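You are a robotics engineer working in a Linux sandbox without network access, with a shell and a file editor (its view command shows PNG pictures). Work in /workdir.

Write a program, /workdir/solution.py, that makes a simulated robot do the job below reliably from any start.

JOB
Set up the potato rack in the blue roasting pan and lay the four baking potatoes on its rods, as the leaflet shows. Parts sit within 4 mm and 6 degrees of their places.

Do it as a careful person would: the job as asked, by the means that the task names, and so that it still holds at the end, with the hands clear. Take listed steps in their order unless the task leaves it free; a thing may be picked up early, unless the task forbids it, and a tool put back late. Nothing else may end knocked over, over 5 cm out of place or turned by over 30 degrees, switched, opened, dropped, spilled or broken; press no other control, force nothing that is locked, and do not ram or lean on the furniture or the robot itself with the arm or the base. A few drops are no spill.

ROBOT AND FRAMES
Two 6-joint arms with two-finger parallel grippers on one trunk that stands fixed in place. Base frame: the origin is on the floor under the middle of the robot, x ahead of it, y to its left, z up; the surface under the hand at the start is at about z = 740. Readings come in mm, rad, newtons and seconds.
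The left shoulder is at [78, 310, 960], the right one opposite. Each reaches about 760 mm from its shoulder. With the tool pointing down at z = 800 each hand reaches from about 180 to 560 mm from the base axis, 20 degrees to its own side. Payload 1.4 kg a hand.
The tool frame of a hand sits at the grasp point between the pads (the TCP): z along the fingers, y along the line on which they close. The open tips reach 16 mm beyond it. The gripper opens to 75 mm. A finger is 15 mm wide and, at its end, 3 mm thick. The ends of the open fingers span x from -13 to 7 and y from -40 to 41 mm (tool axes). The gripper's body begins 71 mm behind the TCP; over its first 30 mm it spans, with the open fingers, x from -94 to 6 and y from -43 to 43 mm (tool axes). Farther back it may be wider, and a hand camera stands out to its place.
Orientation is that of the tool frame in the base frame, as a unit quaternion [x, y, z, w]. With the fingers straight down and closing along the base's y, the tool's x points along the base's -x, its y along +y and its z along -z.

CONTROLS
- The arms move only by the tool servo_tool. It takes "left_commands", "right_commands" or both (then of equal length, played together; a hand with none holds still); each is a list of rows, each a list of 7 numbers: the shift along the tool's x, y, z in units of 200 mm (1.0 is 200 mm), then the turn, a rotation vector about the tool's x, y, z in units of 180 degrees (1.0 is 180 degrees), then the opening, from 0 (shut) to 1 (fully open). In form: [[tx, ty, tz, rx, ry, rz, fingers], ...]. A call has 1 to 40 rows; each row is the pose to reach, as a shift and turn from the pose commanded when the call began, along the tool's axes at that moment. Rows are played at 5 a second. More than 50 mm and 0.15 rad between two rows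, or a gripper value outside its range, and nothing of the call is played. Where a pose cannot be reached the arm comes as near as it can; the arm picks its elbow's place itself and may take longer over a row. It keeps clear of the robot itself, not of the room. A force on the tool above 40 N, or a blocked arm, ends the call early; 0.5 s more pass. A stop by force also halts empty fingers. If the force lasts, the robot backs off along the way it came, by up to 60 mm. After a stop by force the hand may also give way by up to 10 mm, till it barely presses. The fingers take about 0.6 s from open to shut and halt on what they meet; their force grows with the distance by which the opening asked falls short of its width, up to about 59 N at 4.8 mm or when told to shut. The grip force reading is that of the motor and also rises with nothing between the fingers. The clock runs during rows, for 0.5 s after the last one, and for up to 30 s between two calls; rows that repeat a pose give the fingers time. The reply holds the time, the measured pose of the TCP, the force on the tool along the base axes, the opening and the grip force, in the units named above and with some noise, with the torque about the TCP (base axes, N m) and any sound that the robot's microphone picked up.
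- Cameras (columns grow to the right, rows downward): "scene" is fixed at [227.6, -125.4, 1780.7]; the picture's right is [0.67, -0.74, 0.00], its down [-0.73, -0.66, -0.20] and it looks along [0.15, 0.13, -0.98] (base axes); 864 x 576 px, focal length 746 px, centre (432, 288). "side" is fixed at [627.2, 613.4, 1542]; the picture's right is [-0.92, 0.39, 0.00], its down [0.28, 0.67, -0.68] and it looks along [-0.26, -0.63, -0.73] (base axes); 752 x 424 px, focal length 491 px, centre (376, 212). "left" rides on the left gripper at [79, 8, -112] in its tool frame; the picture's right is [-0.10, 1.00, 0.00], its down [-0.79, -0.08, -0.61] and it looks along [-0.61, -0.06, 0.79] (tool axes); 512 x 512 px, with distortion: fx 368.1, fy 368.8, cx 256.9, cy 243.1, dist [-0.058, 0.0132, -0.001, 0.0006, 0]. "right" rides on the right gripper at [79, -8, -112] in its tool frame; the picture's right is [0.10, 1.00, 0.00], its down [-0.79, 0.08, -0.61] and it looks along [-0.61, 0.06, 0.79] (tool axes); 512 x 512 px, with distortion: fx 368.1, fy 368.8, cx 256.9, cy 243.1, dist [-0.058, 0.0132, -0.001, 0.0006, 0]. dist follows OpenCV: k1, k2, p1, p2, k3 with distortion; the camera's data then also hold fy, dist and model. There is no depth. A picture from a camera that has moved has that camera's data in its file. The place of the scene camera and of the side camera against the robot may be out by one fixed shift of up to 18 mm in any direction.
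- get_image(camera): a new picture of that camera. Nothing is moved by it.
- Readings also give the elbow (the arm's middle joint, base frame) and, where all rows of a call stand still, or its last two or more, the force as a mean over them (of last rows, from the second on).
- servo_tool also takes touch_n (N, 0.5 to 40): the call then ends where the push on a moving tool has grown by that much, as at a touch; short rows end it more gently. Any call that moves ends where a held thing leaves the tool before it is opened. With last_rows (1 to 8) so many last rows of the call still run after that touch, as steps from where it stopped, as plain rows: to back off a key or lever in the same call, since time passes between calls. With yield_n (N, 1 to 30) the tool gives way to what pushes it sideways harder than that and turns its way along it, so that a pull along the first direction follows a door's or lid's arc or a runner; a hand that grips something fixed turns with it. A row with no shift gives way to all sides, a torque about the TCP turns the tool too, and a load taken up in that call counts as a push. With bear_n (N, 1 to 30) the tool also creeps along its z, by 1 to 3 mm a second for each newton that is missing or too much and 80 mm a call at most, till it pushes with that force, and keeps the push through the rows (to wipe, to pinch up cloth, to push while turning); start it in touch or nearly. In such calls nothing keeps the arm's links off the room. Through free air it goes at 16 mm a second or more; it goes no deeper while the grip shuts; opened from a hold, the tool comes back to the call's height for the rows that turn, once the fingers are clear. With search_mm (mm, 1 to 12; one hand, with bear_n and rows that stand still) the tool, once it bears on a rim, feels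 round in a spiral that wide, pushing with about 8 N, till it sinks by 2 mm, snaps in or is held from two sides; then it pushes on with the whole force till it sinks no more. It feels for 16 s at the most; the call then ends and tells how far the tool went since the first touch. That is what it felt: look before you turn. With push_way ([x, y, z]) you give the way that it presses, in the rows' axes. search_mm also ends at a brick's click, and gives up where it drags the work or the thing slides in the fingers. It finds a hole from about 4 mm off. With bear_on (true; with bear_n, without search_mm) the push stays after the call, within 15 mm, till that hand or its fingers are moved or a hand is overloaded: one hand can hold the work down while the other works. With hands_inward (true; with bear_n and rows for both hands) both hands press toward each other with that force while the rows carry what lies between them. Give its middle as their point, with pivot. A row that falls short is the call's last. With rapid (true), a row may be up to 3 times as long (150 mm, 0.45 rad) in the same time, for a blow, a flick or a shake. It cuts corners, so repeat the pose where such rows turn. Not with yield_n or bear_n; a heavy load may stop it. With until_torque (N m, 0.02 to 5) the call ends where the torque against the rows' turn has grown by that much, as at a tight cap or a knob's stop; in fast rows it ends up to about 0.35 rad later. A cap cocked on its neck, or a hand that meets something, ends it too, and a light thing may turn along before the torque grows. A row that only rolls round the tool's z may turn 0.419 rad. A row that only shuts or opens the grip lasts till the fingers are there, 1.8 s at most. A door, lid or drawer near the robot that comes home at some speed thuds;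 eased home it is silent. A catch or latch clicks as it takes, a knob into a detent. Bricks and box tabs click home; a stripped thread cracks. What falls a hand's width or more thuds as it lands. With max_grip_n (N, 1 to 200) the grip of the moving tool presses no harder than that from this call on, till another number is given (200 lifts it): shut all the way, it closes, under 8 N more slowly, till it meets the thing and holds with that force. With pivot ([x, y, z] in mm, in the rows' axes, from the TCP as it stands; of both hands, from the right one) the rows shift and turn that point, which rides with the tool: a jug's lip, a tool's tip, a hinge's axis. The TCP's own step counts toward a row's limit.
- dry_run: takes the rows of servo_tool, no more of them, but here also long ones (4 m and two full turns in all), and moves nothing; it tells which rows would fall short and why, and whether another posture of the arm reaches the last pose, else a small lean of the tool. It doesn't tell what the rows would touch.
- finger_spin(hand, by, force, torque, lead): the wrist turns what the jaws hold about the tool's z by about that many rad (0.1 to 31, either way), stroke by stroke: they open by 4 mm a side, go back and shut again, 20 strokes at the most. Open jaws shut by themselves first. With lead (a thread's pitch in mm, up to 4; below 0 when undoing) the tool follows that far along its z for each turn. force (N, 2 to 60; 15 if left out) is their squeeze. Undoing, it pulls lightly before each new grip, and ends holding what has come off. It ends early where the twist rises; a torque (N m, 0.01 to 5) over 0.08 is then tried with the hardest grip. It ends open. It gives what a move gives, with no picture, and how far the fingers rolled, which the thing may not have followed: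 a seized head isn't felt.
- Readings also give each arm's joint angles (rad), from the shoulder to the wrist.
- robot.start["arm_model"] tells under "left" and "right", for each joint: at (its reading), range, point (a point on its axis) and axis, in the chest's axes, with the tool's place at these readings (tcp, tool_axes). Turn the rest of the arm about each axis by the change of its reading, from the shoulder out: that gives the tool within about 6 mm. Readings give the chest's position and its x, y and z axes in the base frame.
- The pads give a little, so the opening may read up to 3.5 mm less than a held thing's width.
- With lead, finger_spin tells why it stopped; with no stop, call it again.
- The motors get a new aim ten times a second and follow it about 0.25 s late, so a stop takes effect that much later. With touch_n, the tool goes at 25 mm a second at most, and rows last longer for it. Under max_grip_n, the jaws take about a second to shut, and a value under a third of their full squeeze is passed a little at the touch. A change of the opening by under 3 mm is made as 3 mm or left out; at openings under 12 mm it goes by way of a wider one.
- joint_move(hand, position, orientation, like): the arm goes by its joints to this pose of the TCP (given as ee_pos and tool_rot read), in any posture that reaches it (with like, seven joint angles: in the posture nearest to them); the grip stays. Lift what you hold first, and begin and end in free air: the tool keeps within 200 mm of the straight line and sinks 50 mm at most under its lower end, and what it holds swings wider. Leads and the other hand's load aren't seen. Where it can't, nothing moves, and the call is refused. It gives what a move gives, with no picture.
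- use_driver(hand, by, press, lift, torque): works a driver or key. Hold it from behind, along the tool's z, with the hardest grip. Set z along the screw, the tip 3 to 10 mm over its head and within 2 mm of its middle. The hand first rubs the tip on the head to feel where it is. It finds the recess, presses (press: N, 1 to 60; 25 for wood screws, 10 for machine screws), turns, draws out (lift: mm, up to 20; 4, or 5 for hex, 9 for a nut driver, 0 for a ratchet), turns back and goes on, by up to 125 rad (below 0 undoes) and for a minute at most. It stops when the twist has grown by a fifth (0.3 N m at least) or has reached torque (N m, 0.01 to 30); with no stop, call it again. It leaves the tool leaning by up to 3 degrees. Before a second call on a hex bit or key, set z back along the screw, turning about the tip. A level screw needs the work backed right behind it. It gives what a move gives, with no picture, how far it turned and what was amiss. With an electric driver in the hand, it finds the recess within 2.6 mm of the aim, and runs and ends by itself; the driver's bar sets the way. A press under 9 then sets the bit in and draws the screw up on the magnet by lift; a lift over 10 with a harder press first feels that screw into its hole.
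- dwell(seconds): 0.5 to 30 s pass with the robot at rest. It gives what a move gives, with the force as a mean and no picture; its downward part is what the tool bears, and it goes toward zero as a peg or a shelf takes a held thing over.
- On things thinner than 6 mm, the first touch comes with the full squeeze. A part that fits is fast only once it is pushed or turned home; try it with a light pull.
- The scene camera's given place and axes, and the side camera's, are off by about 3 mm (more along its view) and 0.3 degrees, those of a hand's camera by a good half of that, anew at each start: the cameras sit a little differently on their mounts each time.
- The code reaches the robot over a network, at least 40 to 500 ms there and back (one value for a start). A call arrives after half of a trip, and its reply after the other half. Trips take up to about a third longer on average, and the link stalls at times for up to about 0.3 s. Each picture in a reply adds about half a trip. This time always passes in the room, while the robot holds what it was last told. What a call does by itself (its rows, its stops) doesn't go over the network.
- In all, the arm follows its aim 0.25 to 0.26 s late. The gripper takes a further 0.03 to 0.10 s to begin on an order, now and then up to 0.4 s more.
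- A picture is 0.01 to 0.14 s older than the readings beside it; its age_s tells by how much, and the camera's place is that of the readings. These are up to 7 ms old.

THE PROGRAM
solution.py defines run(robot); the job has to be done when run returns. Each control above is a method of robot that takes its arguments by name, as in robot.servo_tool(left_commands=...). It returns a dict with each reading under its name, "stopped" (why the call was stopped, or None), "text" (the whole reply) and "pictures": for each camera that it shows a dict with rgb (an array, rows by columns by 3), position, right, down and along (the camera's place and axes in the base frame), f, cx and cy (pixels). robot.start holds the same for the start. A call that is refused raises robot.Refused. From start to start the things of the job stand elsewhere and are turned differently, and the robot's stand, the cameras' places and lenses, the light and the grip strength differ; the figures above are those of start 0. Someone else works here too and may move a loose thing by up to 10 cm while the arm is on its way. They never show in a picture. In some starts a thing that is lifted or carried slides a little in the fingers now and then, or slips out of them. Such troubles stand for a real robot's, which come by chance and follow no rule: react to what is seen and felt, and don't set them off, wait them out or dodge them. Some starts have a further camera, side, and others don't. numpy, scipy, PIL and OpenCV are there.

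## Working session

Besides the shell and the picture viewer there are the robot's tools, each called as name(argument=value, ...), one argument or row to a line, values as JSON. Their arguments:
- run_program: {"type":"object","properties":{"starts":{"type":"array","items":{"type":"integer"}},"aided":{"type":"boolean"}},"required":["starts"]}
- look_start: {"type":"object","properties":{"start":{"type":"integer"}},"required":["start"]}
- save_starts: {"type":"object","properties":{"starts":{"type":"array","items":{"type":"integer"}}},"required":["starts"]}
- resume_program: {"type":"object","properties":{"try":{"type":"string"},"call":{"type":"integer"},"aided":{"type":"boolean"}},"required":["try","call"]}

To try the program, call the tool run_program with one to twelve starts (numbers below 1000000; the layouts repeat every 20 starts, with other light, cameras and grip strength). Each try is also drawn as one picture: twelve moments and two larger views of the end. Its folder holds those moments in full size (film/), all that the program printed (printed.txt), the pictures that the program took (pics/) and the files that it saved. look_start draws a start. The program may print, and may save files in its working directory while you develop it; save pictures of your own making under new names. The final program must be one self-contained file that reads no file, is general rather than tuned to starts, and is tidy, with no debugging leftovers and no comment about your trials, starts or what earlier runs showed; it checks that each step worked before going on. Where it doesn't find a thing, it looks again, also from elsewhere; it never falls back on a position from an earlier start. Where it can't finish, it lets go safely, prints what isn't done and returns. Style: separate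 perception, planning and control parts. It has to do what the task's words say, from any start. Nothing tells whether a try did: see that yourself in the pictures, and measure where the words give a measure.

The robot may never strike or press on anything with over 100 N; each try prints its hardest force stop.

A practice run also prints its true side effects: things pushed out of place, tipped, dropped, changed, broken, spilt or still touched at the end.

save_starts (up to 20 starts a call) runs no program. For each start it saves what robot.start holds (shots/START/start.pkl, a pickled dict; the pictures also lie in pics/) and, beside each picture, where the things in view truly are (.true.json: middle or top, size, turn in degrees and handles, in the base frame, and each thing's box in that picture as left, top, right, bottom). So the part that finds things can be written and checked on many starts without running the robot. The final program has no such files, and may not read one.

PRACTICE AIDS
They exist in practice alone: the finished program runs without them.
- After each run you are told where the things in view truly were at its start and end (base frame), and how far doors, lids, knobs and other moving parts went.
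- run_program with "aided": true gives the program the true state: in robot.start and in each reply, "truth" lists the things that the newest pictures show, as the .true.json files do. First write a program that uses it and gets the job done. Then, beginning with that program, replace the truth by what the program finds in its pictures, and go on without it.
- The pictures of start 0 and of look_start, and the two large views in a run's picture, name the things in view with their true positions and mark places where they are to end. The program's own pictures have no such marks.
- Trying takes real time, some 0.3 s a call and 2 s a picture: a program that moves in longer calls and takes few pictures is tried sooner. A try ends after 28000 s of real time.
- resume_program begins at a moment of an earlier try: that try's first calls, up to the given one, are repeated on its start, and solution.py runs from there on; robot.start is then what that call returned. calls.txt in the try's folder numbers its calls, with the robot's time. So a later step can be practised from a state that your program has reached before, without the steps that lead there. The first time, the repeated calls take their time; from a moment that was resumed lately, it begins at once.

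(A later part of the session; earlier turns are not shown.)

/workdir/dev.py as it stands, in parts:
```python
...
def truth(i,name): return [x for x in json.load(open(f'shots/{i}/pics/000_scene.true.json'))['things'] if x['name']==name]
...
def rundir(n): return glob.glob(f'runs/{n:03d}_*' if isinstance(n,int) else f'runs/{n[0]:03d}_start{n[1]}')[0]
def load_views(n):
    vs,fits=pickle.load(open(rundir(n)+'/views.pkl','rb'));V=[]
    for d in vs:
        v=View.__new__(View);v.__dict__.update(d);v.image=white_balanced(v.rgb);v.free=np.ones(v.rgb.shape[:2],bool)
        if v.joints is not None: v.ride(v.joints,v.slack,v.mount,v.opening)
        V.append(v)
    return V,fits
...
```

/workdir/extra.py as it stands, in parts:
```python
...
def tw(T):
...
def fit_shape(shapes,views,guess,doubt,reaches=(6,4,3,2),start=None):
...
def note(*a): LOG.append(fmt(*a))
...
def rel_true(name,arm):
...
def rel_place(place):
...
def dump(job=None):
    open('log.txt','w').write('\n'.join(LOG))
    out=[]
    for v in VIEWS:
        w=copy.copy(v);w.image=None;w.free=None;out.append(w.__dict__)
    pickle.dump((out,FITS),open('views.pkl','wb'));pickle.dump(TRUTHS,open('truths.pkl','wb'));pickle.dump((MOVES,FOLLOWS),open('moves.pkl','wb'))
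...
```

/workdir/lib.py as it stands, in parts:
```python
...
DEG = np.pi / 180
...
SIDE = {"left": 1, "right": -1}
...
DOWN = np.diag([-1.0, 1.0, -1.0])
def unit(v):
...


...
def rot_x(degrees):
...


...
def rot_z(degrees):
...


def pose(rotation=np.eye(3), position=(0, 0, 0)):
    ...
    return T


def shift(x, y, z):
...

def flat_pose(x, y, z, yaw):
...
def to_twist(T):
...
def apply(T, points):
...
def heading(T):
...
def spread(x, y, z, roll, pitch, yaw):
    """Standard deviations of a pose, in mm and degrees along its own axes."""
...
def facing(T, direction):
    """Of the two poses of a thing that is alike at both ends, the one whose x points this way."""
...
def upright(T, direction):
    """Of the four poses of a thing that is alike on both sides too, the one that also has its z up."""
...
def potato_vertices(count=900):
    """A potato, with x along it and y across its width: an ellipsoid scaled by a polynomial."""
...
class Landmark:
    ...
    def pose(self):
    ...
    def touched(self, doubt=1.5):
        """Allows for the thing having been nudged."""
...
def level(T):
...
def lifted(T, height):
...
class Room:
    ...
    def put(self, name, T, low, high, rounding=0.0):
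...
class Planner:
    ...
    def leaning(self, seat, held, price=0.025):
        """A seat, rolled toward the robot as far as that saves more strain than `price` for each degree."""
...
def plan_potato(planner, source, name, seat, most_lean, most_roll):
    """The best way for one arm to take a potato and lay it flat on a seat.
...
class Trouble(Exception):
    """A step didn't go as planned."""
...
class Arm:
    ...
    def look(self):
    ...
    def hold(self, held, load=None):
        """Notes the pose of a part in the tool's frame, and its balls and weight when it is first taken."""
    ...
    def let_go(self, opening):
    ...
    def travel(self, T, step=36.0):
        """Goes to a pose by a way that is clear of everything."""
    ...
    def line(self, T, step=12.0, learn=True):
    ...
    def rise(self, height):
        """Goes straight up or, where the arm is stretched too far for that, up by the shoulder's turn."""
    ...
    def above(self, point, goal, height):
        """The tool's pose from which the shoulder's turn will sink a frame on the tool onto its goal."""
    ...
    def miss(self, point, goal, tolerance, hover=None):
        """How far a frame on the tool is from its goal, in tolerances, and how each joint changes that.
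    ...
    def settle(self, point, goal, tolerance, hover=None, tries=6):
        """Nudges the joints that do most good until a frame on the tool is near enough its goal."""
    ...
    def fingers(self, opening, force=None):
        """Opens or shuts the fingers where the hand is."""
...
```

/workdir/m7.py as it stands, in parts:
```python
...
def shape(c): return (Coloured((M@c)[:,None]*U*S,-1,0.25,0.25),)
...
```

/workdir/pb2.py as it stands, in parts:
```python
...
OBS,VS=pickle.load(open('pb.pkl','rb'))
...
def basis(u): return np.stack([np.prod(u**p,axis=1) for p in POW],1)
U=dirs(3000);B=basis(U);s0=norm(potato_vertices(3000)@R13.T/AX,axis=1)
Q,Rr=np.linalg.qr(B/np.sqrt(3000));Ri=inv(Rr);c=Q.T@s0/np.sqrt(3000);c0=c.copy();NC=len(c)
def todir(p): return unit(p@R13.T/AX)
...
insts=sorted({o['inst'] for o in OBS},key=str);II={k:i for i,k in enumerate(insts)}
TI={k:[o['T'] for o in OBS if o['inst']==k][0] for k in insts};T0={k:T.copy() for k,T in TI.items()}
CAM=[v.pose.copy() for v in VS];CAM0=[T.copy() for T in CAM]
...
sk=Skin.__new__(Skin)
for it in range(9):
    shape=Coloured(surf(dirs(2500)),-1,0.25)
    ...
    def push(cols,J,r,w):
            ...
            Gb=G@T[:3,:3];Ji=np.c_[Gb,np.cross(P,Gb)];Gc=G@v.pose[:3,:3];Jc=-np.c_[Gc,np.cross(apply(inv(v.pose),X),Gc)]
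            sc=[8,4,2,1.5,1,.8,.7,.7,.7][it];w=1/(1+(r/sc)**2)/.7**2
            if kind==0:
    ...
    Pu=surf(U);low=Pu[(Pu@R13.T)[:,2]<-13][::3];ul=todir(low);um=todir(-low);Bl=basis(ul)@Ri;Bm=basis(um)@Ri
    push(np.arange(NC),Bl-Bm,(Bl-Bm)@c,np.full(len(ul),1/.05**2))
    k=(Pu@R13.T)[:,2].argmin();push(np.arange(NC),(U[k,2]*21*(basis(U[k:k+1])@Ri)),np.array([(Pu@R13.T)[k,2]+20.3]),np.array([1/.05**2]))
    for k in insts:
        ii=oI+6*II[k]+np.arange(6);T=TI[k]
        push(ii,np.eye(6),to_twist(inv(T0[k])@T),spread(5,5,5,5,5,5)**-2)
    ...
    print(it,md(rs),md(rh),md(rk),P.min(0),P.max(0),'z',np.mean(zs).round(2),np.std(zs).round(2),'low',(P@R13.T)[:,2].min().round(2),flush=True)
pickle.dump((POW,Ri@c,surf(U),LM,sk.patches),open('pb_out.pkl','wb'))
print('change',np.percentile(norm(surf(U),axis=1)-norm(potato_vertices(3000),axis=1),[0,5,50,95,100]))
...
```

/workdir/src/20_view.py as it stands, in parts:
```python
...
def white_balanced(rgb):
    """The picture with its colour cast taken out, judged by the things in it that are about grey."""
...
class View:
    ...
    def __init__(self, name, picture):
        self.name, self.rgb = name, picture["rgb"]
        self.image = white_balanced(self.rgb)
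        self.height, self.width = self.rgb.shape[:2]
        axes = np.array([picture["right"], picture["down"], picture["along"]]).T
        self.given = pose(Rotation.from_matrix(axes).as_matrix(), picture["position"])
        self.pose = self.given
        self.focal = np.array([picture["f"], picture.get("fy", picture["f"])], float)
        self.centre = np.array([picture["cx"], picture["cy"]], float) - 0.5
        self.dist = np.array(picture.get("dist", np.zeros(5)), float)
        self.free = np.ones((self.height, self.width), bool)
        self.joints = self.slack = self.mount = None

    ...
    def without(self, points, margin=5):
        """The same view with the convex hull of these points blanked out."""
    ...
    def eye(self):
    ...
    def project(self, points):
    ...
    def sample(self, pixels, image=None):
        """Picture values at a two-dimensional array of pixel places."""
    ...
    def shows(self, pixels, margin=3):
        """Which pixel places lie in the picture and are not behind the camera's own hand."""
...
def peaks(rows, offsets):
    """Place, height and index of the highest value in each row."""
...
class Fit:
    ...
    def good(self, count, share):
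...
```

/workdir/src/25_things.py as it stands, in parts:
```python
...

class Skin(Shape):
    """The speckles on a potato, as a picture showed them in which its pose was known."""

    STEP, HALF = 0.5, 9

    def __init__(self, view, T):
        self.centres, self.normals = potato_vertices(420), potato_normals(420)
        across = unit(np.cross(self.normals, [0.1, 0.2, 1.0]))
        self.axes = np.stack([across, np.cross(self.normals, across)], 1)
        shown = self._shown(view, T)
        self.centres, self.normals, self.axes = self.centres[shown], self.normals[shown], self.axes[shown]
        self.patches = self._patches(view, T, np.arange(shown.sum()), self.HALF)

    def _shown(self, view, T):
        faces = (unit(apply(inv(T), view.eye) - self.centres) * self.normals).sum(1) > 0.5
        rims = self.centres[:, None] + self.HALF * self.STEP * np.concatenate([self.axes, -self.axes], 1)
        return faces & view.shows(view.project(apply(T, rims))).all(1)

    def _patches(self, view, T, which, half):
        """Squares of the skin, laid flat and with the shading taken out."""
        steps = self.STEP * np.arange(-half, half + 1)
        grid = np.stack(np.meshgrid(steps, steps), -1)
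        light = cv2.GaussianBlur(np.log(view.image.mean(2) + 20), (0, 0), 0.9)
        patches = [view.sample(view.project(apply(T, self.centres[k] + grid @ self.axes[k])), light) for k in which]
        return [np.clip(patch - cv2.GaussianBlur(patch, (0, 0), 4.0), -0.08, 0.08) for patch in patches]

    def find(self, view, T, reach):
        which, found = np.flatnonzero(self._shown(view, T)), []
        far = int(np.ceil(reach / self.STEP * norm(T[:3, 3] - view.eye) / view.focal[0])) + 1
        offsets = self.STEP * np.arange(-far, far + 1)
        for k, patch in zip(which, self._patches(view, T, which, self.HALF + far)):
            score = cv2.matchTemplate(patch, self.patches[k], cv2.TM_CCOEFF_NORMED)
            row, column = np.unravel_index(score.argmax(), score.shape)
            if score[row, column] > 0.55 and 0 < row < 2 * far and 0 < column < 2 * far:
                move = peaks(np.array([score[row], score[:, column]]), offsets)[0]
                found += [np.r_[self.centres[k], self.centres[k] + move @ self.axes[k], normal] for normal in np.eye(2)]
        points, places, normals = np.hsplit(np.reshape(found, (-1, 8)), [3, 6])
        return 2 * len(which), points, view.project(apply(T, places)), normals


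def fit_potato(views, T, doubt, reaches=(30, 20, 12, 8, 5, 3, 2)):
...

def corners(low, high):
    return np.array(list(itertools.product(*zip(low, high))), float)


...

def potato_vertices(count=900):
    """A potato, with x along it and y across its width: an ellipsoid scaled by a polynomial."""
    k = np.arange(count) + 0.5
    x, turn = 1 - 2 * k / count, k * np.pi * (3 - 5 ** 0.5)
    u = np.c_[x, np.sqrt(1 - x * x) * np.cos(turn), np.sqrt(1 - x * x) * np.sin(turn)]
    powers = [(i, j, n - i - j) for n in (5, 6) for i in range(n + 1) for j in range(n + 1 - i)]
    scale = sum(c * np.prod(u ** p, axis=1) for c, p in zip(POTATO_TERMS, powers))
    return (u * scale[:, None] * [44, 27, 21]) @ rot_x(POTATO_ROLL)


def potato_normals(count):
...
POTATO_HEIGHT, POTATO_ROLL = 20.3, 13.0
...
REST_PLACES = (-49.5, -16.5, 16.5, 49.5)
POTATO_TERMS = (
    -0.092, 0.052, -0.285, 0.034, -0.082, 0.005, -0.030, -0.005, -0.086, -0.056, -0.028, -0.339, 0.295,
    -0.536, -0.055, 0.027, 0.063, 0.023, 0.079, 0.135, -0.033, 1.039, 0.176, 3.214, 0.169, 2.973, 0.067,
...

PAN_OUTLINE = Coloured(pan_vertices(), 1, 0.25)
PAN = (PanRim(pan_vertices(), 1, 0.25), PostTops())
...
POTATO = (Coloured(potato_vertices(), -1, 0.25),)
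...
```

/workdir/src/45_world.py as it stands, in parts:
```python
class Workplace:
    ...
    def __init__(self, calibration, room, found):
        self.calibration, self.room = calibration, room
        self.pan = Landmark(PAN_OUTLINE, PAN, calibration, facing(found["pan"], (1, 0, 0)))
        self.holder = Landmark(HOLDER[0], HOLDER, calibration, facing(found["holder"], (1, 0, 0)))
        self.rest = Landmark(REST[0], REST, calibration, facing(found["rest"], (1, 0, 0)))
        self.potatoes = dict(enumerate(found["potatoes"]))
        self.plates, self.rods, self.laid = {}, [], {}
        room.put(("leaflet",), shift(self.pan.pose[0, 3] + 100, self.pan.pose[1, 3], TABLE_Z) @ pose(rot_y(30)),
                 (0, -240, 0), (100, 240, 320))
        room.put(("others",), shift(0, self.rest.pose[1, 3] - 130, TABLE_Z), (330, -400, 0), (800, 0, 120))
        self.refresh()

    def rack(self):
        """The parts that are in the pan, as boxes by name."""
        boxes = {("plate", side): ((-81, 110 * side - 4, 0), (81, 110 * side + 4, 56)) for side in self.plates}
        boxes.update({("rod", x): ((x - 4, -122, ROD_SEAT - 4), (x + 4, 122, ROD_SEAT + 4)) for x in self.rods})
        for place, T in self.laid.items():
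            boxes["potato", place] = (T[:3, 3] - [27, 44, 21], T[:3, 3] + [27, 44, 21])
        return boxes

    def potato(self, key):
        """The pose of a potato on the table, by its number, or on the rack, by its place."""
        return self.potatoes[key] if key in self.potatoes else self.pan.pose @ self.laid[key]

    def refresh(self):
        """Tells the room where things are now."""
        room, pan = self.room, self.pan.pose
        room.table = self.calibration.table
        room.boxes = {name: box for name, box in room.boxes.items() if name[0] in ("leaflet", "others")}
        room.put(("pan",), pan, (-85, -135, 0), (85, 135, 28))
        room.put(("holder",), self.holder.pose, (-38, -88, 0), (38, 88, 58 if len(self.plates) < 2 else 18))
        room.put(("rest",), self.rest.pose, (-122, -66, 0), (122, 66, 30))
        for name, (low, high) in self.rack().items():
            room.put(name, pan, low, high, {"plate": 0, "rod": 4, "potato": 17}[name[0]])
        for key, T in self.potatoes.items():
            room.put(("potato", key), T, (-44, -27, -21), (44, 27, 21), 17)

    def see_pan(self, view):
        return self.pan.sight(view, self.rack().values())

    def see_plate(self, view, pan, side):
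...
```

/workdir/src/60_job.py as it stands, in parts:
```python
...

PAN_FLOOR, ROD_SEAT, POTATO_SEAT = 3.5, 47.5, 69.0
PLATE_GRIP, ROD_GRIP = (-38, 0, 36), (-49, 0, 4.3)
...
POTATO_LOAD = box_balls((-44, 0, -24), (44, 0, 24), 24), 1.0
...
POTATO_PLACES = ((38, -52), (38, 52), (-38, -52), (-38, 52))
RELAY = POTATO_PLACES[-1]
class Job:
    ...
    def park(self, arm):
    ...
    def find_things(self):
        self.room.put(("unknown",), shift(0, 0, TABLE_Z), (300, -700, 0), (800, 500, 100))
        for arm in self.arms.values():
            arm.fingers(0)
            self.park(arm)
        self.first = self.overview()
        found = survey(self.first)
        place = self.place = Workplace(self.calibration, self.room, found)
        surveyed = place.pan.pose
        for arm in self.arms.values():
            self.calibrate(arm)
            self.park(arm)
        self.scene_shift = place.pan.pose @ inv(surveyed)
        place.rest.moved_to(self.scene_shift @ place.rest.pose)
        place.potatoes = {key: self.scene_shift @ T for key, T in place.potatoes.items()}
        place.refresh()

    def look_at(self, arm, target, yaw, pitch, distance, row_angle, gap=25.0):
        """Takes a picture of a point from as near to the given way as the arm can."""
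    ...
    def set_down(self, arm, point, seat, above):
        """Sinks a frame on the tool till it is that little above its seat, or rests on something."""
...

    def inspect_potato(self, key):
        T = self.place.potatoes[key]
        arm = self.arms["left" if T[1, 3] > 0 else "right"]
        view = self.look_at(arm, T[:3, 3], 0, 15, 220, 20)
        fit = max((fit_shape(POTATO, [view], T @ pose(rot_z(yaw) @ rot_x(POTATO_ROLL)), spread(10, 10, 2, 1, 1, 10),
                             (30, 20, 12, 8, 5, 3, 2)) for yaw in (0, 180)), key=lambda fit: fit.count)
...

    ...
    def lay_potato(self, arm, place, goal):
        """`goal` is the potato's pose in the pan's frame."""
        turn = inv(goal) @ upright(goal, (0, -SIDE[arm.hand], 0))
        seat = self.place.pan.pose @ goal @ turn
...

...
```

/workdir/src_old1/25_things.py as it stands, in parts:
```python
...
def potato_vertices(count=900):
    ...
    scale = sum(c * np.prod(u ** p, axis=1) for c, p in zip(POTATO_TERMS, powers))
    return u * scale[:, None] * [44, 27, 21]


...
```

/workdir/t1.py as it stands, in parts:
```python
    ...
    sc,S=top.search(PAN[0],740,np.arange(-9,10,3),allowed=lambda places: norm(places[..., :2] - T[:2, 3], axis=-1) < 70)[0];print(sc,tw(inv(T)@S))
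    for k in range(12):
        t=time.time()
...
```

View /workdir/v/a.png

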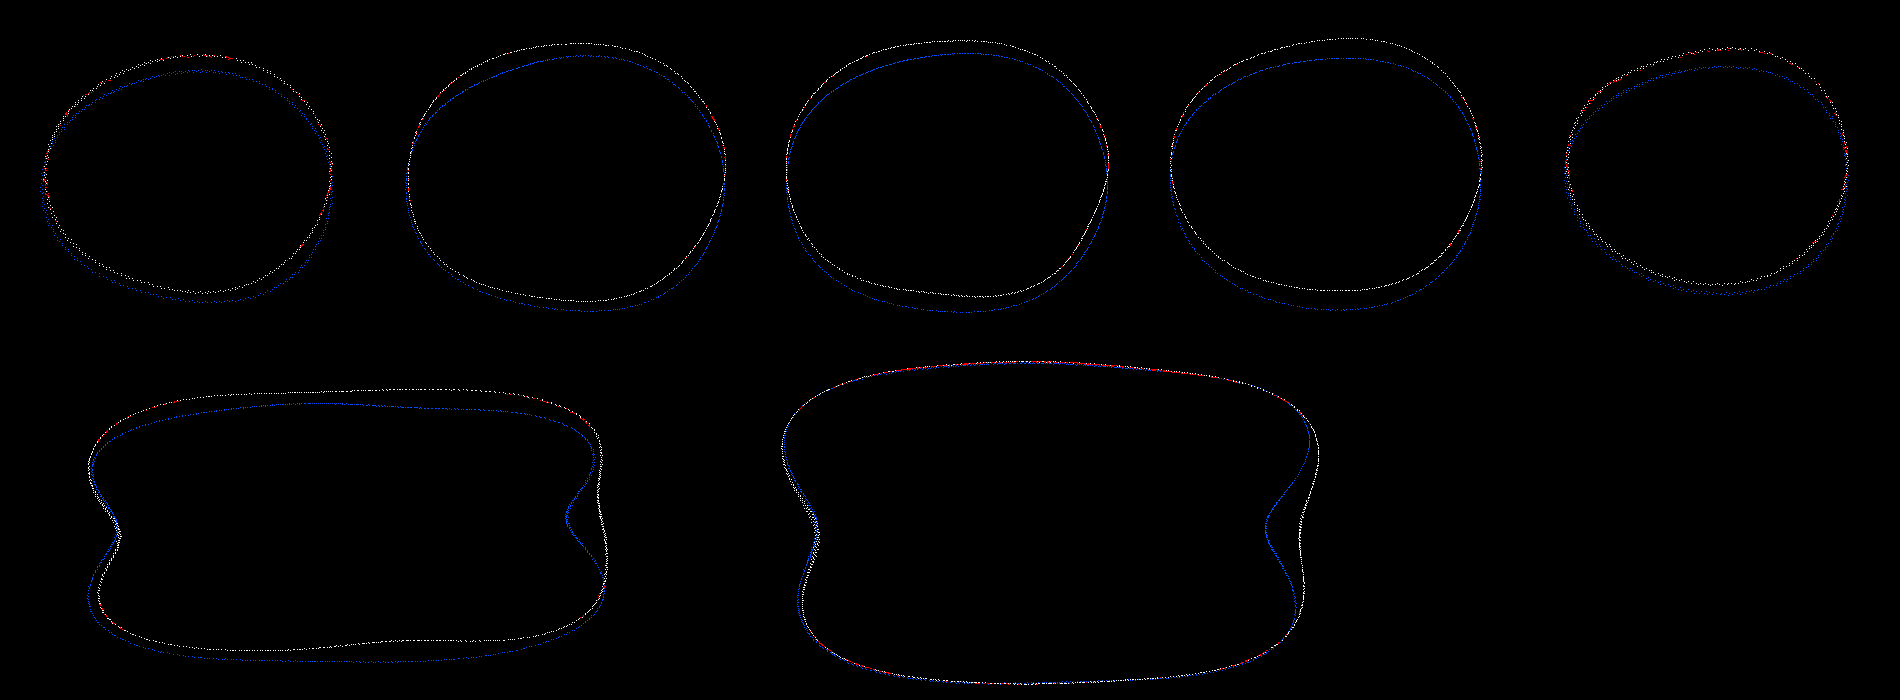

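```bash
cd /workdir && python3 -c "
from dev import *
print(truth(0,'baking potato')[0])" | cut -c1-300; python3 - <<'E'
s=open('/workdir/pb2.py').read()
s=s.replace("s0=norm(potato_vertices(3000)@R13.T/AX,axis=1)\n","""s0=None
from scipy.spatial import ConvexHull
eq=ConvexHull((pickle.load(open('pb_out.pkl','rb'))[2]-[0,-.43,.9])).equations;D=(U*AX)@R13
s0=np.min(np.where(D@eq[:,:3].T>1e-6,-eq[:,3]/np.maximum(D@eq[:,:3].T,1e-6),9),axis=1)
""")
s=s.replace("TI={k:[o","for o in OBS: o['T']=o['T']@shift(0,-.3,-1.2)\nTI={k:[o")
s=s.replace("np.full(len(ul),1/.05**2))","np.full(len(ul),1/.15**2))")
s=s.replace("    k=(Pu@R13.T)[:,2].argmin();","""    for ax,sg,val in ((2,1,21.),):
        k=(sg*Pu[:,ax]).argmax();push(np.arange(NC),((U[k]*AX)@R13)[ax]*(basis(U[k:k+1])@Ri),np.array([Pu[k,ax]-sg*val]),np.array([1/.02**2]))
    for ax in (0,1):
        ks=[Pu[:,ax].argmax(),Pu[:,ax].argmin()];push(np.arange(NC),sum(((U[k]*AX)@R13)[ax]*(basis(U[k:k+1])@Ri) for k in ks),np.array([Pu[ks,ax].sum()]),np.array([1/.02**2]))
    kk=np.flatnonzero((Pu@R13.T)[:,2]<-20.3)
    if len(kk): push(np.arange(NC),(U[kk,2:]*21*(basis(U[kk])@Ri)),(Pu@R13.T)[kk,2]+20.3,np.full(len(kk),1/.3**2))
    k=(Pu@R13.T)[:,2].argmin();""").replace("np.array([1/.05**2]))","np.array([1/.3**2]))").replace("open('pb_out.pkl','wb')","open('pb_out2.pkl','wb')").replace("range(9):","range(12):").replace("[8,4,2,1.5,1,.8,.7,.7,.7][it]","[8,4,2,1.5,1,.8,.7,.7,.7,.7,.7,.7][it]")
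open('/workdir/pb2.py','w').write(s)
E
timeout 570 python3 pb2.py | tail -4
```

```text
{'name': 'baking potato', 'centre': [434.0, 140.0, 760.0], 'size': [88.0, 54.0, 42.0], 'yaw': -6.0, 'tilt': 13, 'foot_top_z': [732.0, 788.0], 'box': [365, 169, 425, 225]}
9 (10863, np.float64(0.27)) (3915, np.float64(0.26)) (25748, np.float64(0.14)) [-44.7  -26.93 -21.52] [44.71 26.93 21.2 ] z 759.0 1.81 low -20.47
10 (10861, np.float64(0.27)) (3919, np.float64(0.26)) (25900, np.float64(0.14)) [-44.74 -26.94 -21.56] [44.74 26.94 21.45] z 758.88 1.81 low -20.43
11 (10864, np.float64(0.27)) (3919, np.float64(0.26)) (25724, np.float64(0.13)) [-44.74 -26.93 -21.5 ] [44.74 26.93 21.16] z 758.98 1.81 low -20.45
change [-5.08 -3.15  0.27  3.27  5.48]
```

View /workdir/v/a.png

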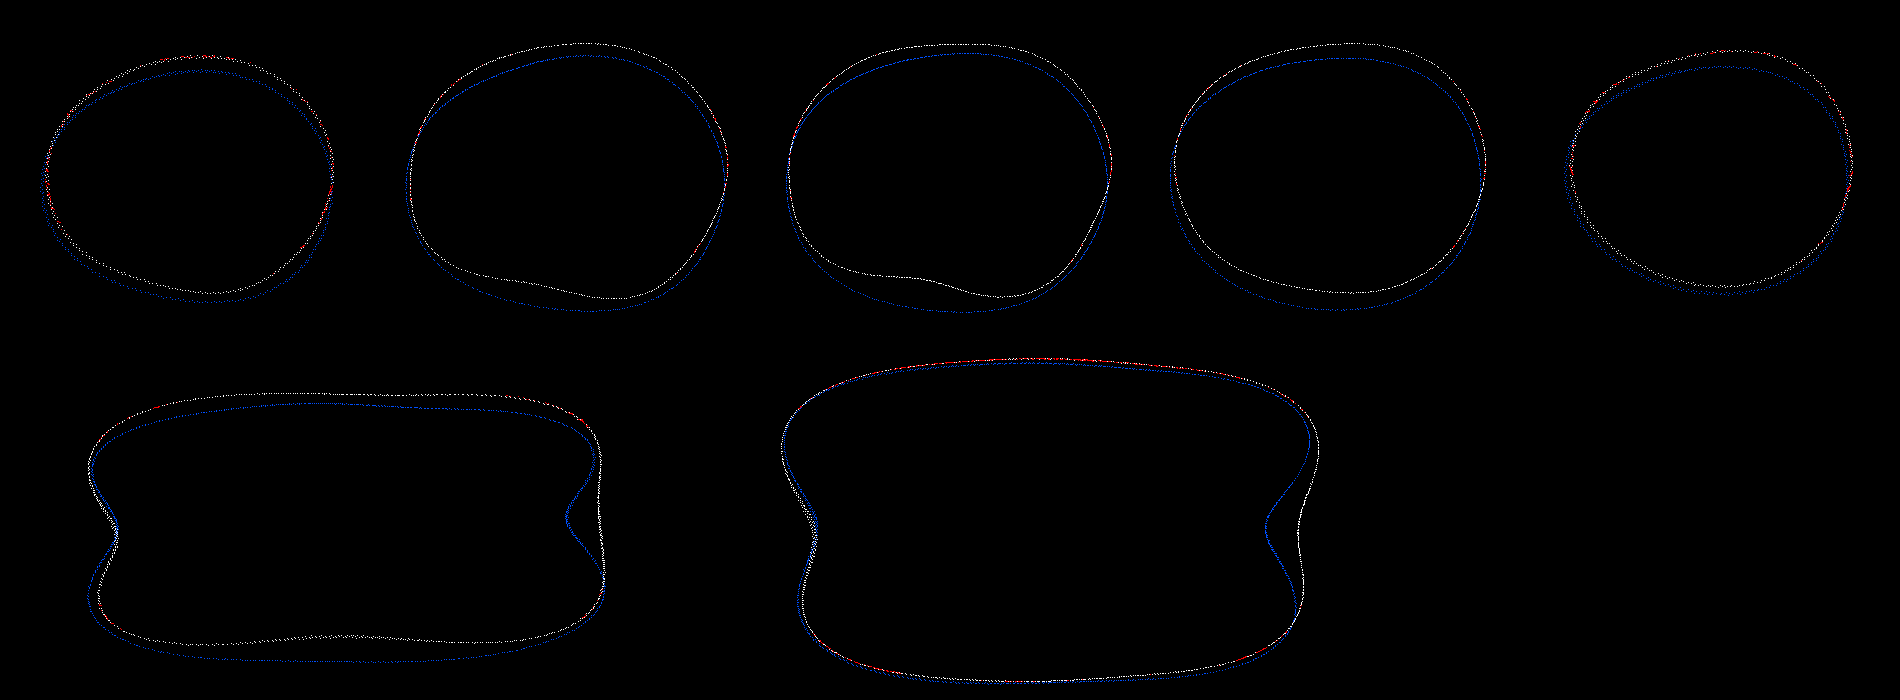

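```bash
cd /workdir && python3 - <<'E'
s=open('/workdir/pb2.py').read()
a=s.index("    for ax,sg,val in");b=s.index("    for k in insts:\n        ii=")
s=s[:a]+"""    for ax,sg,val in ((2,1,21.),(2,-1,21.),(0,1,44.1),(0,-1,44.1),(1,1,27.),(1,-1,27.)):
        kk=np.flatnonzero(sg*Pu[:,ax]>=min(val,(sg*Pu[:,ax]).max()-.05))
        push(np.arange(NC),((U[kk]*AX)@R13)[:,ax:ax+1]*(basis(U[kk])@Ri),Pu[kk,ax]-sg*val,np.full(len(kk),1/.02**2/len(kk)))
"""+s[b:]
s=s.replace("np.full(len(ul),1/.15**2))","np.full(len(ul),1/.08**2))")
open('/workdir/pb2.py','w').write(s)
E
timeout 570 python3 pb2.py | tail -3; python3 - <<'E'
from dev import *
POW,c,P,LM,pat=pickle.load(open('pb_out2.pkl','rb'))
# express in the body frame
AX=np.array([44,27,21.]);u=unit(P/AX);s=norm(P/AX,axis=1)
for degs in ((5,6),(6,7),(7,8)):
    PW=[(i,j,n-i-j) for n in degs for i in range(n+1) for j in range(n+1-i)];B=np.stack([np.prod(u**p,axis=1) for p in PW],1)
    k=np.linalg.lstsq(B,s,rcond=None)[0].round(3);e=(B@k-s)*norm(u*AX,axis=1);print(degs,len(k),np.abs(e).max().round(2),e.std().round(3))
    pickle.dump(k,open('pot_terms%d.pkl'%degs[1],'wb'))
E
```

```text
10 (10862, np.float64(0.27)) (3909, np.float64(0.27)) (25892, np.float64(0.14)) [-44.14 -27.01 -21.03] [44.12 27.   21.04] z 759.0 1.82 low -22.45
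11 (10864, np.float64(0.27)) (3909, np.float64(0.27)) (25850, np.float64(0.13)) [-44.14 -27.01 -21.03] [44.12 27.   21.04] z 759.01 1.82 low -22.45
change [-4.15 -2.82  0.06  3.3   5.03]
(5, 6) 49 0.97 0.217
(6, 7) 64 0.59 0.152
(7, 8) 81 0.12 0.031
```

```bash
cd /workdir
python3 - <<'E'
import pickle,textwrap
k=pickle.load(open('pot_terms8.pkl','rb'))
p='src/25_things.py';s=open(p).read()
a=s.index("POTATO_TERMS = (");b=s.index("PAN_OUTLINE =")
s=s[:a]+"POTATO_TERMS = (\n"+textwrap.fill(", ".join("%.3f"%x for x in k),112,initial_indent="    ",subsequent_indent="    ")+")\n\n"+s[b:]
s=s.replace("for n in (5, 6) for","for n in (7, 8) for").replace("return (u * scale[:, None] * [44, 27, 21]) @ rot_x(POTATO_ROLL)","return u * scale[:, None] * [44, 27, 21]").replace("def potato_vertices(count=900)","def potato_vertices(count=1500)")
a=s.index("class Skin(Shape)");b=s.index("def corners(")
s=s[:a]+'''class Skin(Shape):
    """The speckles on one potato, learnt from pictures in which its pose is known."""

    STEP, HALF = 0.5, 9

    def __init__(self):
        self.centres, self.normals = potato_vertices(420), potato_normals(420)
        across = unit(np.cross(self.normals, [0.1, 0.2, 1.0]))
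        self.axes = np.stack([across, np.cross(self.normals, across)], 1)
        self.patches, self.clearness = {}, np.zeros(len(self.centres))

    def learn(self, view, T):
        """Keeps the patches that this view shows more clearly than any before."""
        clearness = self._clearness(view, T)
        for k in np.flatnonzero(clearness > 1.3 * self.clearness):
            self.patches[k], self.clearness[k] = self._patch(view, T, k, self.HALF), clearness[k]

    def _clearness(self, view, T):
        sight = apply(inv(T), view.eye) - self.centres
        square = (unit(sight) * self.normals).sum(1)
        rims = self.centres[:, None] + self.HALF * self.STEP * np.concatenate([self.axes, -self.axes], 1)
        shown = (square > 0.5) & view.shows(view.project(apply(T, rims))).all(1)
        return shown * square / np.maximum(norm(sight, axis=1), 120)

    def _patch(self, view, T, k, half):
        """A square of the skin, laid flat and with the shading taken out."""
        steps = self.STEP * np.arange(-half, half + 1)
        places = self.centres[k] + np.stack(np.meshgrid(steps, steps), -1) @ self.axes[k]
        patch = view.sample(view.project(apply(T, places)), view.light)
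        return np.clip(patch - cv2.GaussianBlur(patch, (0, 0), 4.0), -0.08, 0.08)

    def find(self, view, T, reach):
        sought, found = np.flatnonzero(self._clearness(view, T) * self.clearness), []
        far = int(np.ceil(reach / self.STEP * norm(T[:3, 3] - view.eye) / view.focal[0])) + 1
        offsets = self.STEP * np.arange(-far, far + 1)
        for k in sought:
            patch = self._patch(view, T, k, self.HALF + far)
            score = cv2.matchTemplate(patch, self.patches[k], cv2.TM_CCOEFF_NORMED)
            row, column = np.unravel_index(score.argmax(), score.shape)
            if score[row, column] > 0.55 and 0 < row < 2 * far and 0 < column < 2 * far:
                place = self.centres[k] + peaks(np.array([score[row], score[:, column]]), offsets)[0] @ self.axes[k]
                found += [np.r_[self.centres[k], place, normal] for normal in np.eye(2)]
        points, places, normals = np.hsplit(np.reshape(found, (-1, 8)), [3, 6])
        return 2 * len(sought), points, view.project(apply(T, places)), normals


class Potato:
    """One potato: its pose and, once it lies on the rods, its place there."""

    def __init__(self, T):
        self.pose, self.place, self.skin = T, None, Skin()

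    def recognise(self, view):
        """Finds it by its outline, as it lies on the table either way round, and learns its skin."""
        guesses = [level(self.pose) @ pose(rot_z(yaw) @ rot_x(POTATO_ROLL)) for yaw in (0, 180)]
        fit = max((fit_shape(POTATO, [view], T, spread(10, 10, 2, 0.3, 0.3, 10), (30, 20, 12, 8, 5, 3, 2))
                   for T in guesses), key=lambda fit: fit.count)
        if fit.good(40, 0.6):
            self.pose = fit.pose
            self.skin.learn(view, fit.pose)
        return fit.good(40, 0.6)

    def follow(self, view, T, doubt=spread(3, 3, 3, 6, 3, 3)):
        """Finds it near a pose by its outline and its speckles."""
        rough = fit_shape(POTATO, [view], T, np.minimum(doubt, spread(20, 20, 20, 1, 2, 20)), (30, 20, 12, 8, 5)).pose
        for roll in (0, 10, -10, 20, -20, 30, -30):
            start = fit_shape([self.skin], [view], rough @ pose(rot_x(roll)), spread(1, 1, 1, 6, 3, 3), (12, 6)).pose
            fit = fit_shape([self.skin, *POTATO], [view], T, doubt, (5, 3, 2), start)
            if fit.good(40, 0.5) and fit_shape([self.skin], [view], fit.pose, doubt / 100, (2,)).good(10, 0.3):
                self.pose = fit.pose
                return True
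        return False


'''+s[b:]
open(p,'w').write(s)
p='src/20_view.py';s=open(p).read()
s=s.replace("        self.height, self.width = self.rgb.shape[:2]\n","        self.light = cv2.GaussianBlur(np.log(self.image.mean(2) + 20), (0, 0), 0.9)\n        self.height, self.width = self.rgb.shape[:2]\n")
open(p,'w').write(s)
p='dev.py';s=open(p).read()
s=s.replace("v.image=white_balanced(v.rgb);","v.image=white_balanced(v.rgb);v.light=cv2.GaussianBlur(np.log(v.image.mean(2)+20),(0,0),0.9);")
open(p,'w').write(s)
p='dbg.py';s=open(p).read()
s=s.replace("w.image=None;","w.image=None;w.light=None;")
open(p,'w').write(s)

p='src/45_world.py';s=open(p).read()
s=s.replace('''        self.potatoes = dict(enumerate(found["potatoes"]))
        self.plates, self.rods, self.laid = {}, [], {}
''','''        self.potatoes = [Potato(T) for T in found["potatoes"]]
        self.plates, self.rods = {}, []
''')
s=s.replace('''        for place, T in self.laid.items():
            boxes["potato", place] = (T[:3, 3] - [27, 44, 21], T[:3, 3] + [27, 44, 21])
        return boxes

    def potato(self, key):
        """The pose of a potato on the table, by its number, or on the rack, by its place."""
        return self.potatoes[key] if key in self.potatoes else self.pan.pose @ self.laid[key]
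''','''        return boxes

    @property
    def laid(self):
        return {potato.place: potato for potato in self.potatoes if potato.place}

    def potato_seat(self, place):
        """The pose of a potato that lies in its place, in the pan's frame and with its x to the left."""
        near, far = (self.plates[side][0, 3] for side in (1, -1))
        return flat_pose(place[0] + (near + far) / 2 + (near - far) * place[1] / 220, place[1], POTATO_SEAT, 90)
''')
s=s.replace("    def refresh(self):","    def refresh(self, held=None):")
s=s.replace('''room.put(name, pan, low, high, {"plate": 0, "rod": 4, "potato": 17}[name[0]])
        for key, T in self.potatoes.items():
            room.put(("potato", key), T, (-44, -27, -21), (44, 27, 21), 17)
''','''room.put(name, pan, low, high, 4 if name[0] == "rod" else 0)
        for potato in self.potatoes:
            if potato is not held:
                room.put(("potato", potato), potato.pose, (-44, -27, -21), (44, 27, 21), 17)
''')
s=s.replace('''        return self.pan.sight(view, self.rack().values())
''','''        for potato in self.laid.values():
            view = view.without(apply(potato.pose, POTATO[0].vertices), 3)
        return self.pan.sight(view, self.rack().values())
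''')
open(p,'w').write(s)

p='src/60_job.py';s=open(p).read()
s=s.replace("47.5, 69.0","47.5, 68.0")
s=s.replace("        place.potatoes = {key: self.scene_shift @ T for key, T in place.potatoes.items()}\n","        for potato in place.potatoes:\n            potato.pose = self.scene_shift @ potato.pose\n")
a=s.index("    def inspect_potato")
s=s[:a]+'''    def inspect_potato(self, potato):
        arm = self.arms["left" if potato.pose[1, 3] > 0 else "right"]
        potato.pose = lifted(potato.pose, self.calibration.table + POTATO_HEIGHT - potato.pose[2, 3])
        view = self.look_at(arm, potato.pose[:3, 3], 0, 10, 200, 16)
        T=potato.pose
        if not potato.recognise(view):
            raise Trouble("a potato isn't where it was")
        note('inspect',view.index,tw(inv(T)@potato.pose))

    def track_potato(self, arm, potato):
        view = arm.look()
        tool = self.calibration.tool(view)
        if not potato.follow(view, tool @ arm.held):
            raise Trouble("the potato isn't where the fingers took it")
        note('potato in hand',view.index,tw(inv(tool@arm.held)@potato.pose))
        arm.hold(inv(tool) @ potato.pose)
        return view.without(apply(potato.pose, POTATO[0].vertices))

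    def see_potato(self, arm, potato, doubt):
        view = arm.look()
        T=potato.pose
        if not potato.follow(view, potato.pose, doubt):
            raise Trouble("the potato isn't where it was")
        note('potato seen',view.index,tw(inv(T)@potato.pose))
        potato.skin.learn(view, potato.pose)

    def take_potato(self, arm, potato, grip):
        arm.fingers(68)
        arm.travel(potato.pose @ grip @ shift(-15, 0, -55))
        self.see_potato(arm, potato, spread(6, 6, 4, 2, 1, 2))
        arm.line(potato.pose @ grip @ shift(0, 0, -35), 20)
        arm.line(potato.pose @ grip, 8)
        self.see_potato(arm, potato, spread(1, 1, 1, 0.5, 0.5, 0.5))
        self.grip_potato(arm, potato, grip)
        arm.rise(50)
        self.track_potato(arm, potato)

    def grip_potato(self, arm, potato, grip):
        arm.settle(inv(grip), potato.pose, spread(2, 1.2, 1.5, 1.5, 2, 1.5))
        arm.fingers(0, 18)
        if arm.opening < 35:
            raise Trouble("the fingers missed the potato")
        held = inv(arm.tool) @ potato.pose
        arm.hold(shift(0, -held[1, 3], 0) @ held, POTATO_LOAD)
        potato.place = None
        self.place.refresh(potato)

    def seat_potato(self, arm, potato, seat):
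        """Brings the potato just above its seat, midway between the rods, and opens the fingers."""
        arm.line(arm.above(arm.held, seat, 10))
        self.track_potato(arm, potato)
        arm.settle(arm.held, seat, spread(1.2, 1, 3, 1.2, 1.5, 1.2), 10)
        self.set_down(arm, arm.held, seat, 2.0)
        goal, tolerance = lifted(seat, 1.0), spread(1.2, 0.5, 1.2, 1.5, 1.5, 1.2)
        for _ in range(3):
            self.track_potato(arm, potato)
            if np.abs(arm.miss(arm.held, goal, tolerance)[0]).max() < 1.2:
                break
            arm.settle(arm.held, goal, tolerance, tries=4)
        T = arm.tool @ arm.held
        note('sunk',_,tw(inv(seat)@T),rel_true('potato',arm))
        arm.let_go(arm.opening + 6)
        arm.fingers(66)
        if not potato.follow(arm.look(), T, spread(3, 3, 3, 10, 3, 3)):
            raise Trouble("the potato hasn't stayed on the rods")

    def lay_potato(self, arm, potato, place):
        def seat():
            flat = facing(self.place.pan.pose @ self.place.potato_seat(place), -SIDE[arm.hand] * arm.tool[:3, 0] * 0 + (0, -SIDE[arm.hand], 0))
            turn = inv(arm.held) @ turned_like(arm.held, DOWN)
            return flat, turn

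        flat, turn = seat()
        goal = arm.plan.leaning(flat, arm.held @ turn, 1.0)
        arm.travel(arm.above(arm.held @ turn, goal, 45))
        seen = self.place.see_pan(self.track_potato(arm, potato))
        note('pan seen',seen is not None and tw(inv(self.place.pan.pose)@seen))
        flat, turn = seat()
        aim = flat
        for _ in range(4):
            self.seat_potato(arm, potato, arm.plan.leaning(aim, arm.held @ turn, 1.0) @ inv(turn))
            error = to_twist(inv(flat) @ potato.pose @ turn)
            note('settled',tw(turn@inv(flat)@potato.pose),rel_true('potato',arm))
            if _ == 3 or place == RELAY and len(self.place.laid) < 3 or (abs(error[0]) < 2.0 and abs(error[3]) < 3 * DEG):
                break
            aim = flat @ shift(0, error[1] - 0.16 * error[3] / DEG, error[2])
            grip = inv(potato.pose @ turn) @ arm.tool
            self.grip_potato(arm, potato, turn @ pose(grip[:3, :3]) @ shift(0, 0, -7))
            arm.rise(12)
        potato.place = place
        arm.line(arm.tool @ shift(0, 0, -50))
        self.place.pan.touched(0.7)
        self.place.refresh()

    def check_potatoes(self, arm):
        pan = self.place.pan.pose
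        arm.fingers(0)
        view = self.look_at(arm, apply(pan, (0, 0, 30)), heading(pan) - 10 * SIDE[arm.hand], 0, 300, 15)
        pan = self.place.see_pan(view)
        if pan is None:
            raise Trouble("the pan isn't where it was")
        for place, potato in self.place.laid.items():
            ok = potato.follow(view, potato.pose, spread(4, 3, 1.5, 6, 2, 3))
            note('laid',view.index,place,ok,tw(inv(facing(pan@flat_pose(*place,68,90),potato.pose[:3,0]))@potato.pose),rel_place(place))

    def best_move(self, potatoes, places, most_lean, most_roll):
        moves, pan = [], self.place.pan.pose
        for arm, potato, place in itertools.product(self.arms.values(), potatoes, places):
            arm.plan.other_arm, opening, arm.plan.opening = np.zeros((0, 4)), arm.plan.opening, 68
            seat = facing(pan @ self.place.potato_seat(place), (0, -SIDE[arm.hand], 0))
            plan = plan_potato(arm.plan, potato.pose, ("potato", potato), seat, most_lean, most_roll)
            arm.plan.opening = opening
            if plan is not None:
                own_side = place[1] * SIDE[arm.hand] > 0
                moves.append((plan[0] + 10 * own_side, arm, potato, plan[1], place))
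        return min(moves, key=lambda move: move[0])[1:] if moves else None

    def next_potato_move(self):
        laid, loose = self.place.laid, [potato for potato in self.place.potatoes if not potato.place]
        empty = [place for place in POTATO_PLACES[:3] if place not in laid]
        row = [place for place in empty if place[0] == empty[0][0]]
        if row and RELAY in laid:
            return self.best_move([laid[RELAY]], row, 24, 0) or self.best_move([laid[RELAY]], row, 36, 15)
        if row:
            awkward = sorted(loose, key=lambda potato: -upright(potato.pose, (1, 0, 0))[2, 1])
            return self.best_move(loose, row, 21, 3) or self.best_move(awkward[:1], [RELAY], 24, 15) or self.best_move(loose, [RELAY], 36, 15)
        if RELAY not in laid:
            return self.best_move(loose, [RELAY], 24, 15)
        return None

    def set_potatoes(self):
        for potato in self.place.potatoes:
            self.inspect_potato(potato)
        self.place.refresh()
        while True:
            move = self.next_potato_move()
            if move is None:
                break
            arm, potato, grip, place = move
            note('MOVE',arm.hand,self.place.potatoes.index(potato),place,tw(inv(potato.pose)@upright(potato.pose,potato.pose[:3,:3]@-grip[:3,0]*-1)@np.eye(4))[5].round(),tw(grip)[3:].round())
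            self.park(arm.other)
            self.take_potato(arm, potato, grip)
            self.lay_potato(arm, potato, place)
            self.check_potatoes(arm)
        for arm in self.arms.values():
            self.park(arm)
'''
s=s.replace("-SIDE[arm.hand] * arm.tool[:3, 0] * 0 + (0, -SIDE[arm.hand], 0))","(0, -SIDE[arm.hand], 0))").replace("turn = inv(arm.held) @ turned_like(arm.held, DOWN)","turn = inv(arm.held) @ pose(DOWN) @ upright(pose(DOWN) @ arm.held, (1, 0, 0))")
s=s.replace("note('MOVE',arm.hand,self.place.potatoes.index(potato),place,tw(inv(potato.pose)@upright(potato.pose,potato.pose[:3,:3]@-grip[:3,0]*-1)@np.eye(4))[5].round(),tw(grip)[3:].round())","note('MOVE',arm.hand,self.place.potatoes.index(potato),place,tw(grip@pose(DOWN))[3:].round())")
open(p,'w').write(s)
E
cat dbg.py e1.py > extra.py; ./build.sh extra.py; cat > s3.py <<'E'
from dev import *
import time
run=(17,0);V,F=load_views(run);L=[l.split() for l in open(rundir(run)+'/log.txt') if not l.startswith('   fit')]
P=[Potato(flat_pose(434+dx,140+dy,760.3,0)) for dx,dy in ((0,0),(2,98),(127,10),(126,88))]
for l in L:
    if l[0]=='inspect':
        v=V[int(l[1])];p=min(P,key=lambda p:norm(v.project(p.pose[:3,3])-[256,100]));print(p.recognise(v),p.pose[:3,3],heading(p.pose).round(1))
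k=[int(l[2]) for l in L if l[:2]==['potato','seen']][1];g=[int(l[1]) for l in L if l[0]=='grasp'][1];p=P[1]
for i in (k,g):
    T=p.pose;print(i,p.follow(V[i],T,spread(6,6,4,2,1,2)),tw(inv(T)@p.pose));p.skin.learn(V[i],p.pose)
h=inv(V[g].pose)@p.pose
for i in range(g+1,g+22):
    t=time.time();ok=p.follow(V[i],V[i].pose@h);T=facing(flat_pose(497,-4,808,89),p.pose[:3,0]);print(i,ok,V[i].opening,tw(inv(T)@p.pose),round(time.time()-t,2));h=inv(V[i].pose)@p.pose
E
python3 s3.py
```

```text
True [568.21 228.   756.09] 5.2
True [567.47 149.84 756.48] -179.9
True [442.93 238.27 756.98] 173.4
True [440.07 139.71 758.21] -7.5
62 False [ 0.  0.  0.  0.  0. -0.]
63 False [ 0.  0.  0.  0.  0. -0.]
64 False 52.4 [241.29  58.29 -51.02   9.43  10.68  83.82] 0.02
65 False 52.4 [241.29  58.29 -51.02   9.43  10.68  83.82] 0.01
66 False 52.4 [241.29  58.29 -51.02   9.43  10.68  83.82] 0.01
67 False 52.4 [241.29  58.29 -51.02   9.43  10.68  83.82] 0.01
68 False 52.4 [241.29  58.29 -51.02   9.43  10.68  83.82] 0.01
69 False 68.3 [241.29  58.29 -51.02   9.43  10.68  83.82] 0.01
70 False 68.3 [241.29  58.29 -51.02   9.43  10.68  83.82] 0.01
71 False 52.9 [241.29  58.29 -51.02   9.43  10.68  83.82] 0.01
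72 False 52.9 [241.29  58.29 -51.02   9.43  10.68  83.82] 0.01
73 False 68.0 [241.29  58.29 -51.02   9.43  10.68  83.82] 0.01
74 False 68.0 [241.29  58.29 -51.02   9.43  10.68  83.82] 0.01
75 False 52.1 [241.29  58.29 -51.02   9.43  10.68  83.82] 0.01
76 False 52.1 [241.29  58.29 -51.02   9.43  10.68  83.82] 0.01
77 False 52.1 [241.29  58.29 -51.02   9.43  10.68  83.82] 0.01
78 False 68.3 [241.29  58.29 -51.02   9.43  10.68  83.82] 0.01
79 False 68.3 [241.29  58.29 -51.02   9.43  10.68  83.82] 0.01
80 False 50.4 [241.29  58.29 -51.02   9.43  10.68  83.82] 0.01
81 False 50.4 [241.29  58.29 -51.02   9.43  10.68  83.82] 0.01
82 False 50.4 [241.29  58.29 -51.02   9.43  10.68  83.82] 0.01
83 False 68.3 [241.29  58.29 -51.02   9.43  10.68  83.82] 0.01
84 False 68.3 [241.29  58.29 -51.02   9.43  10.68  83.82] 0.01
```

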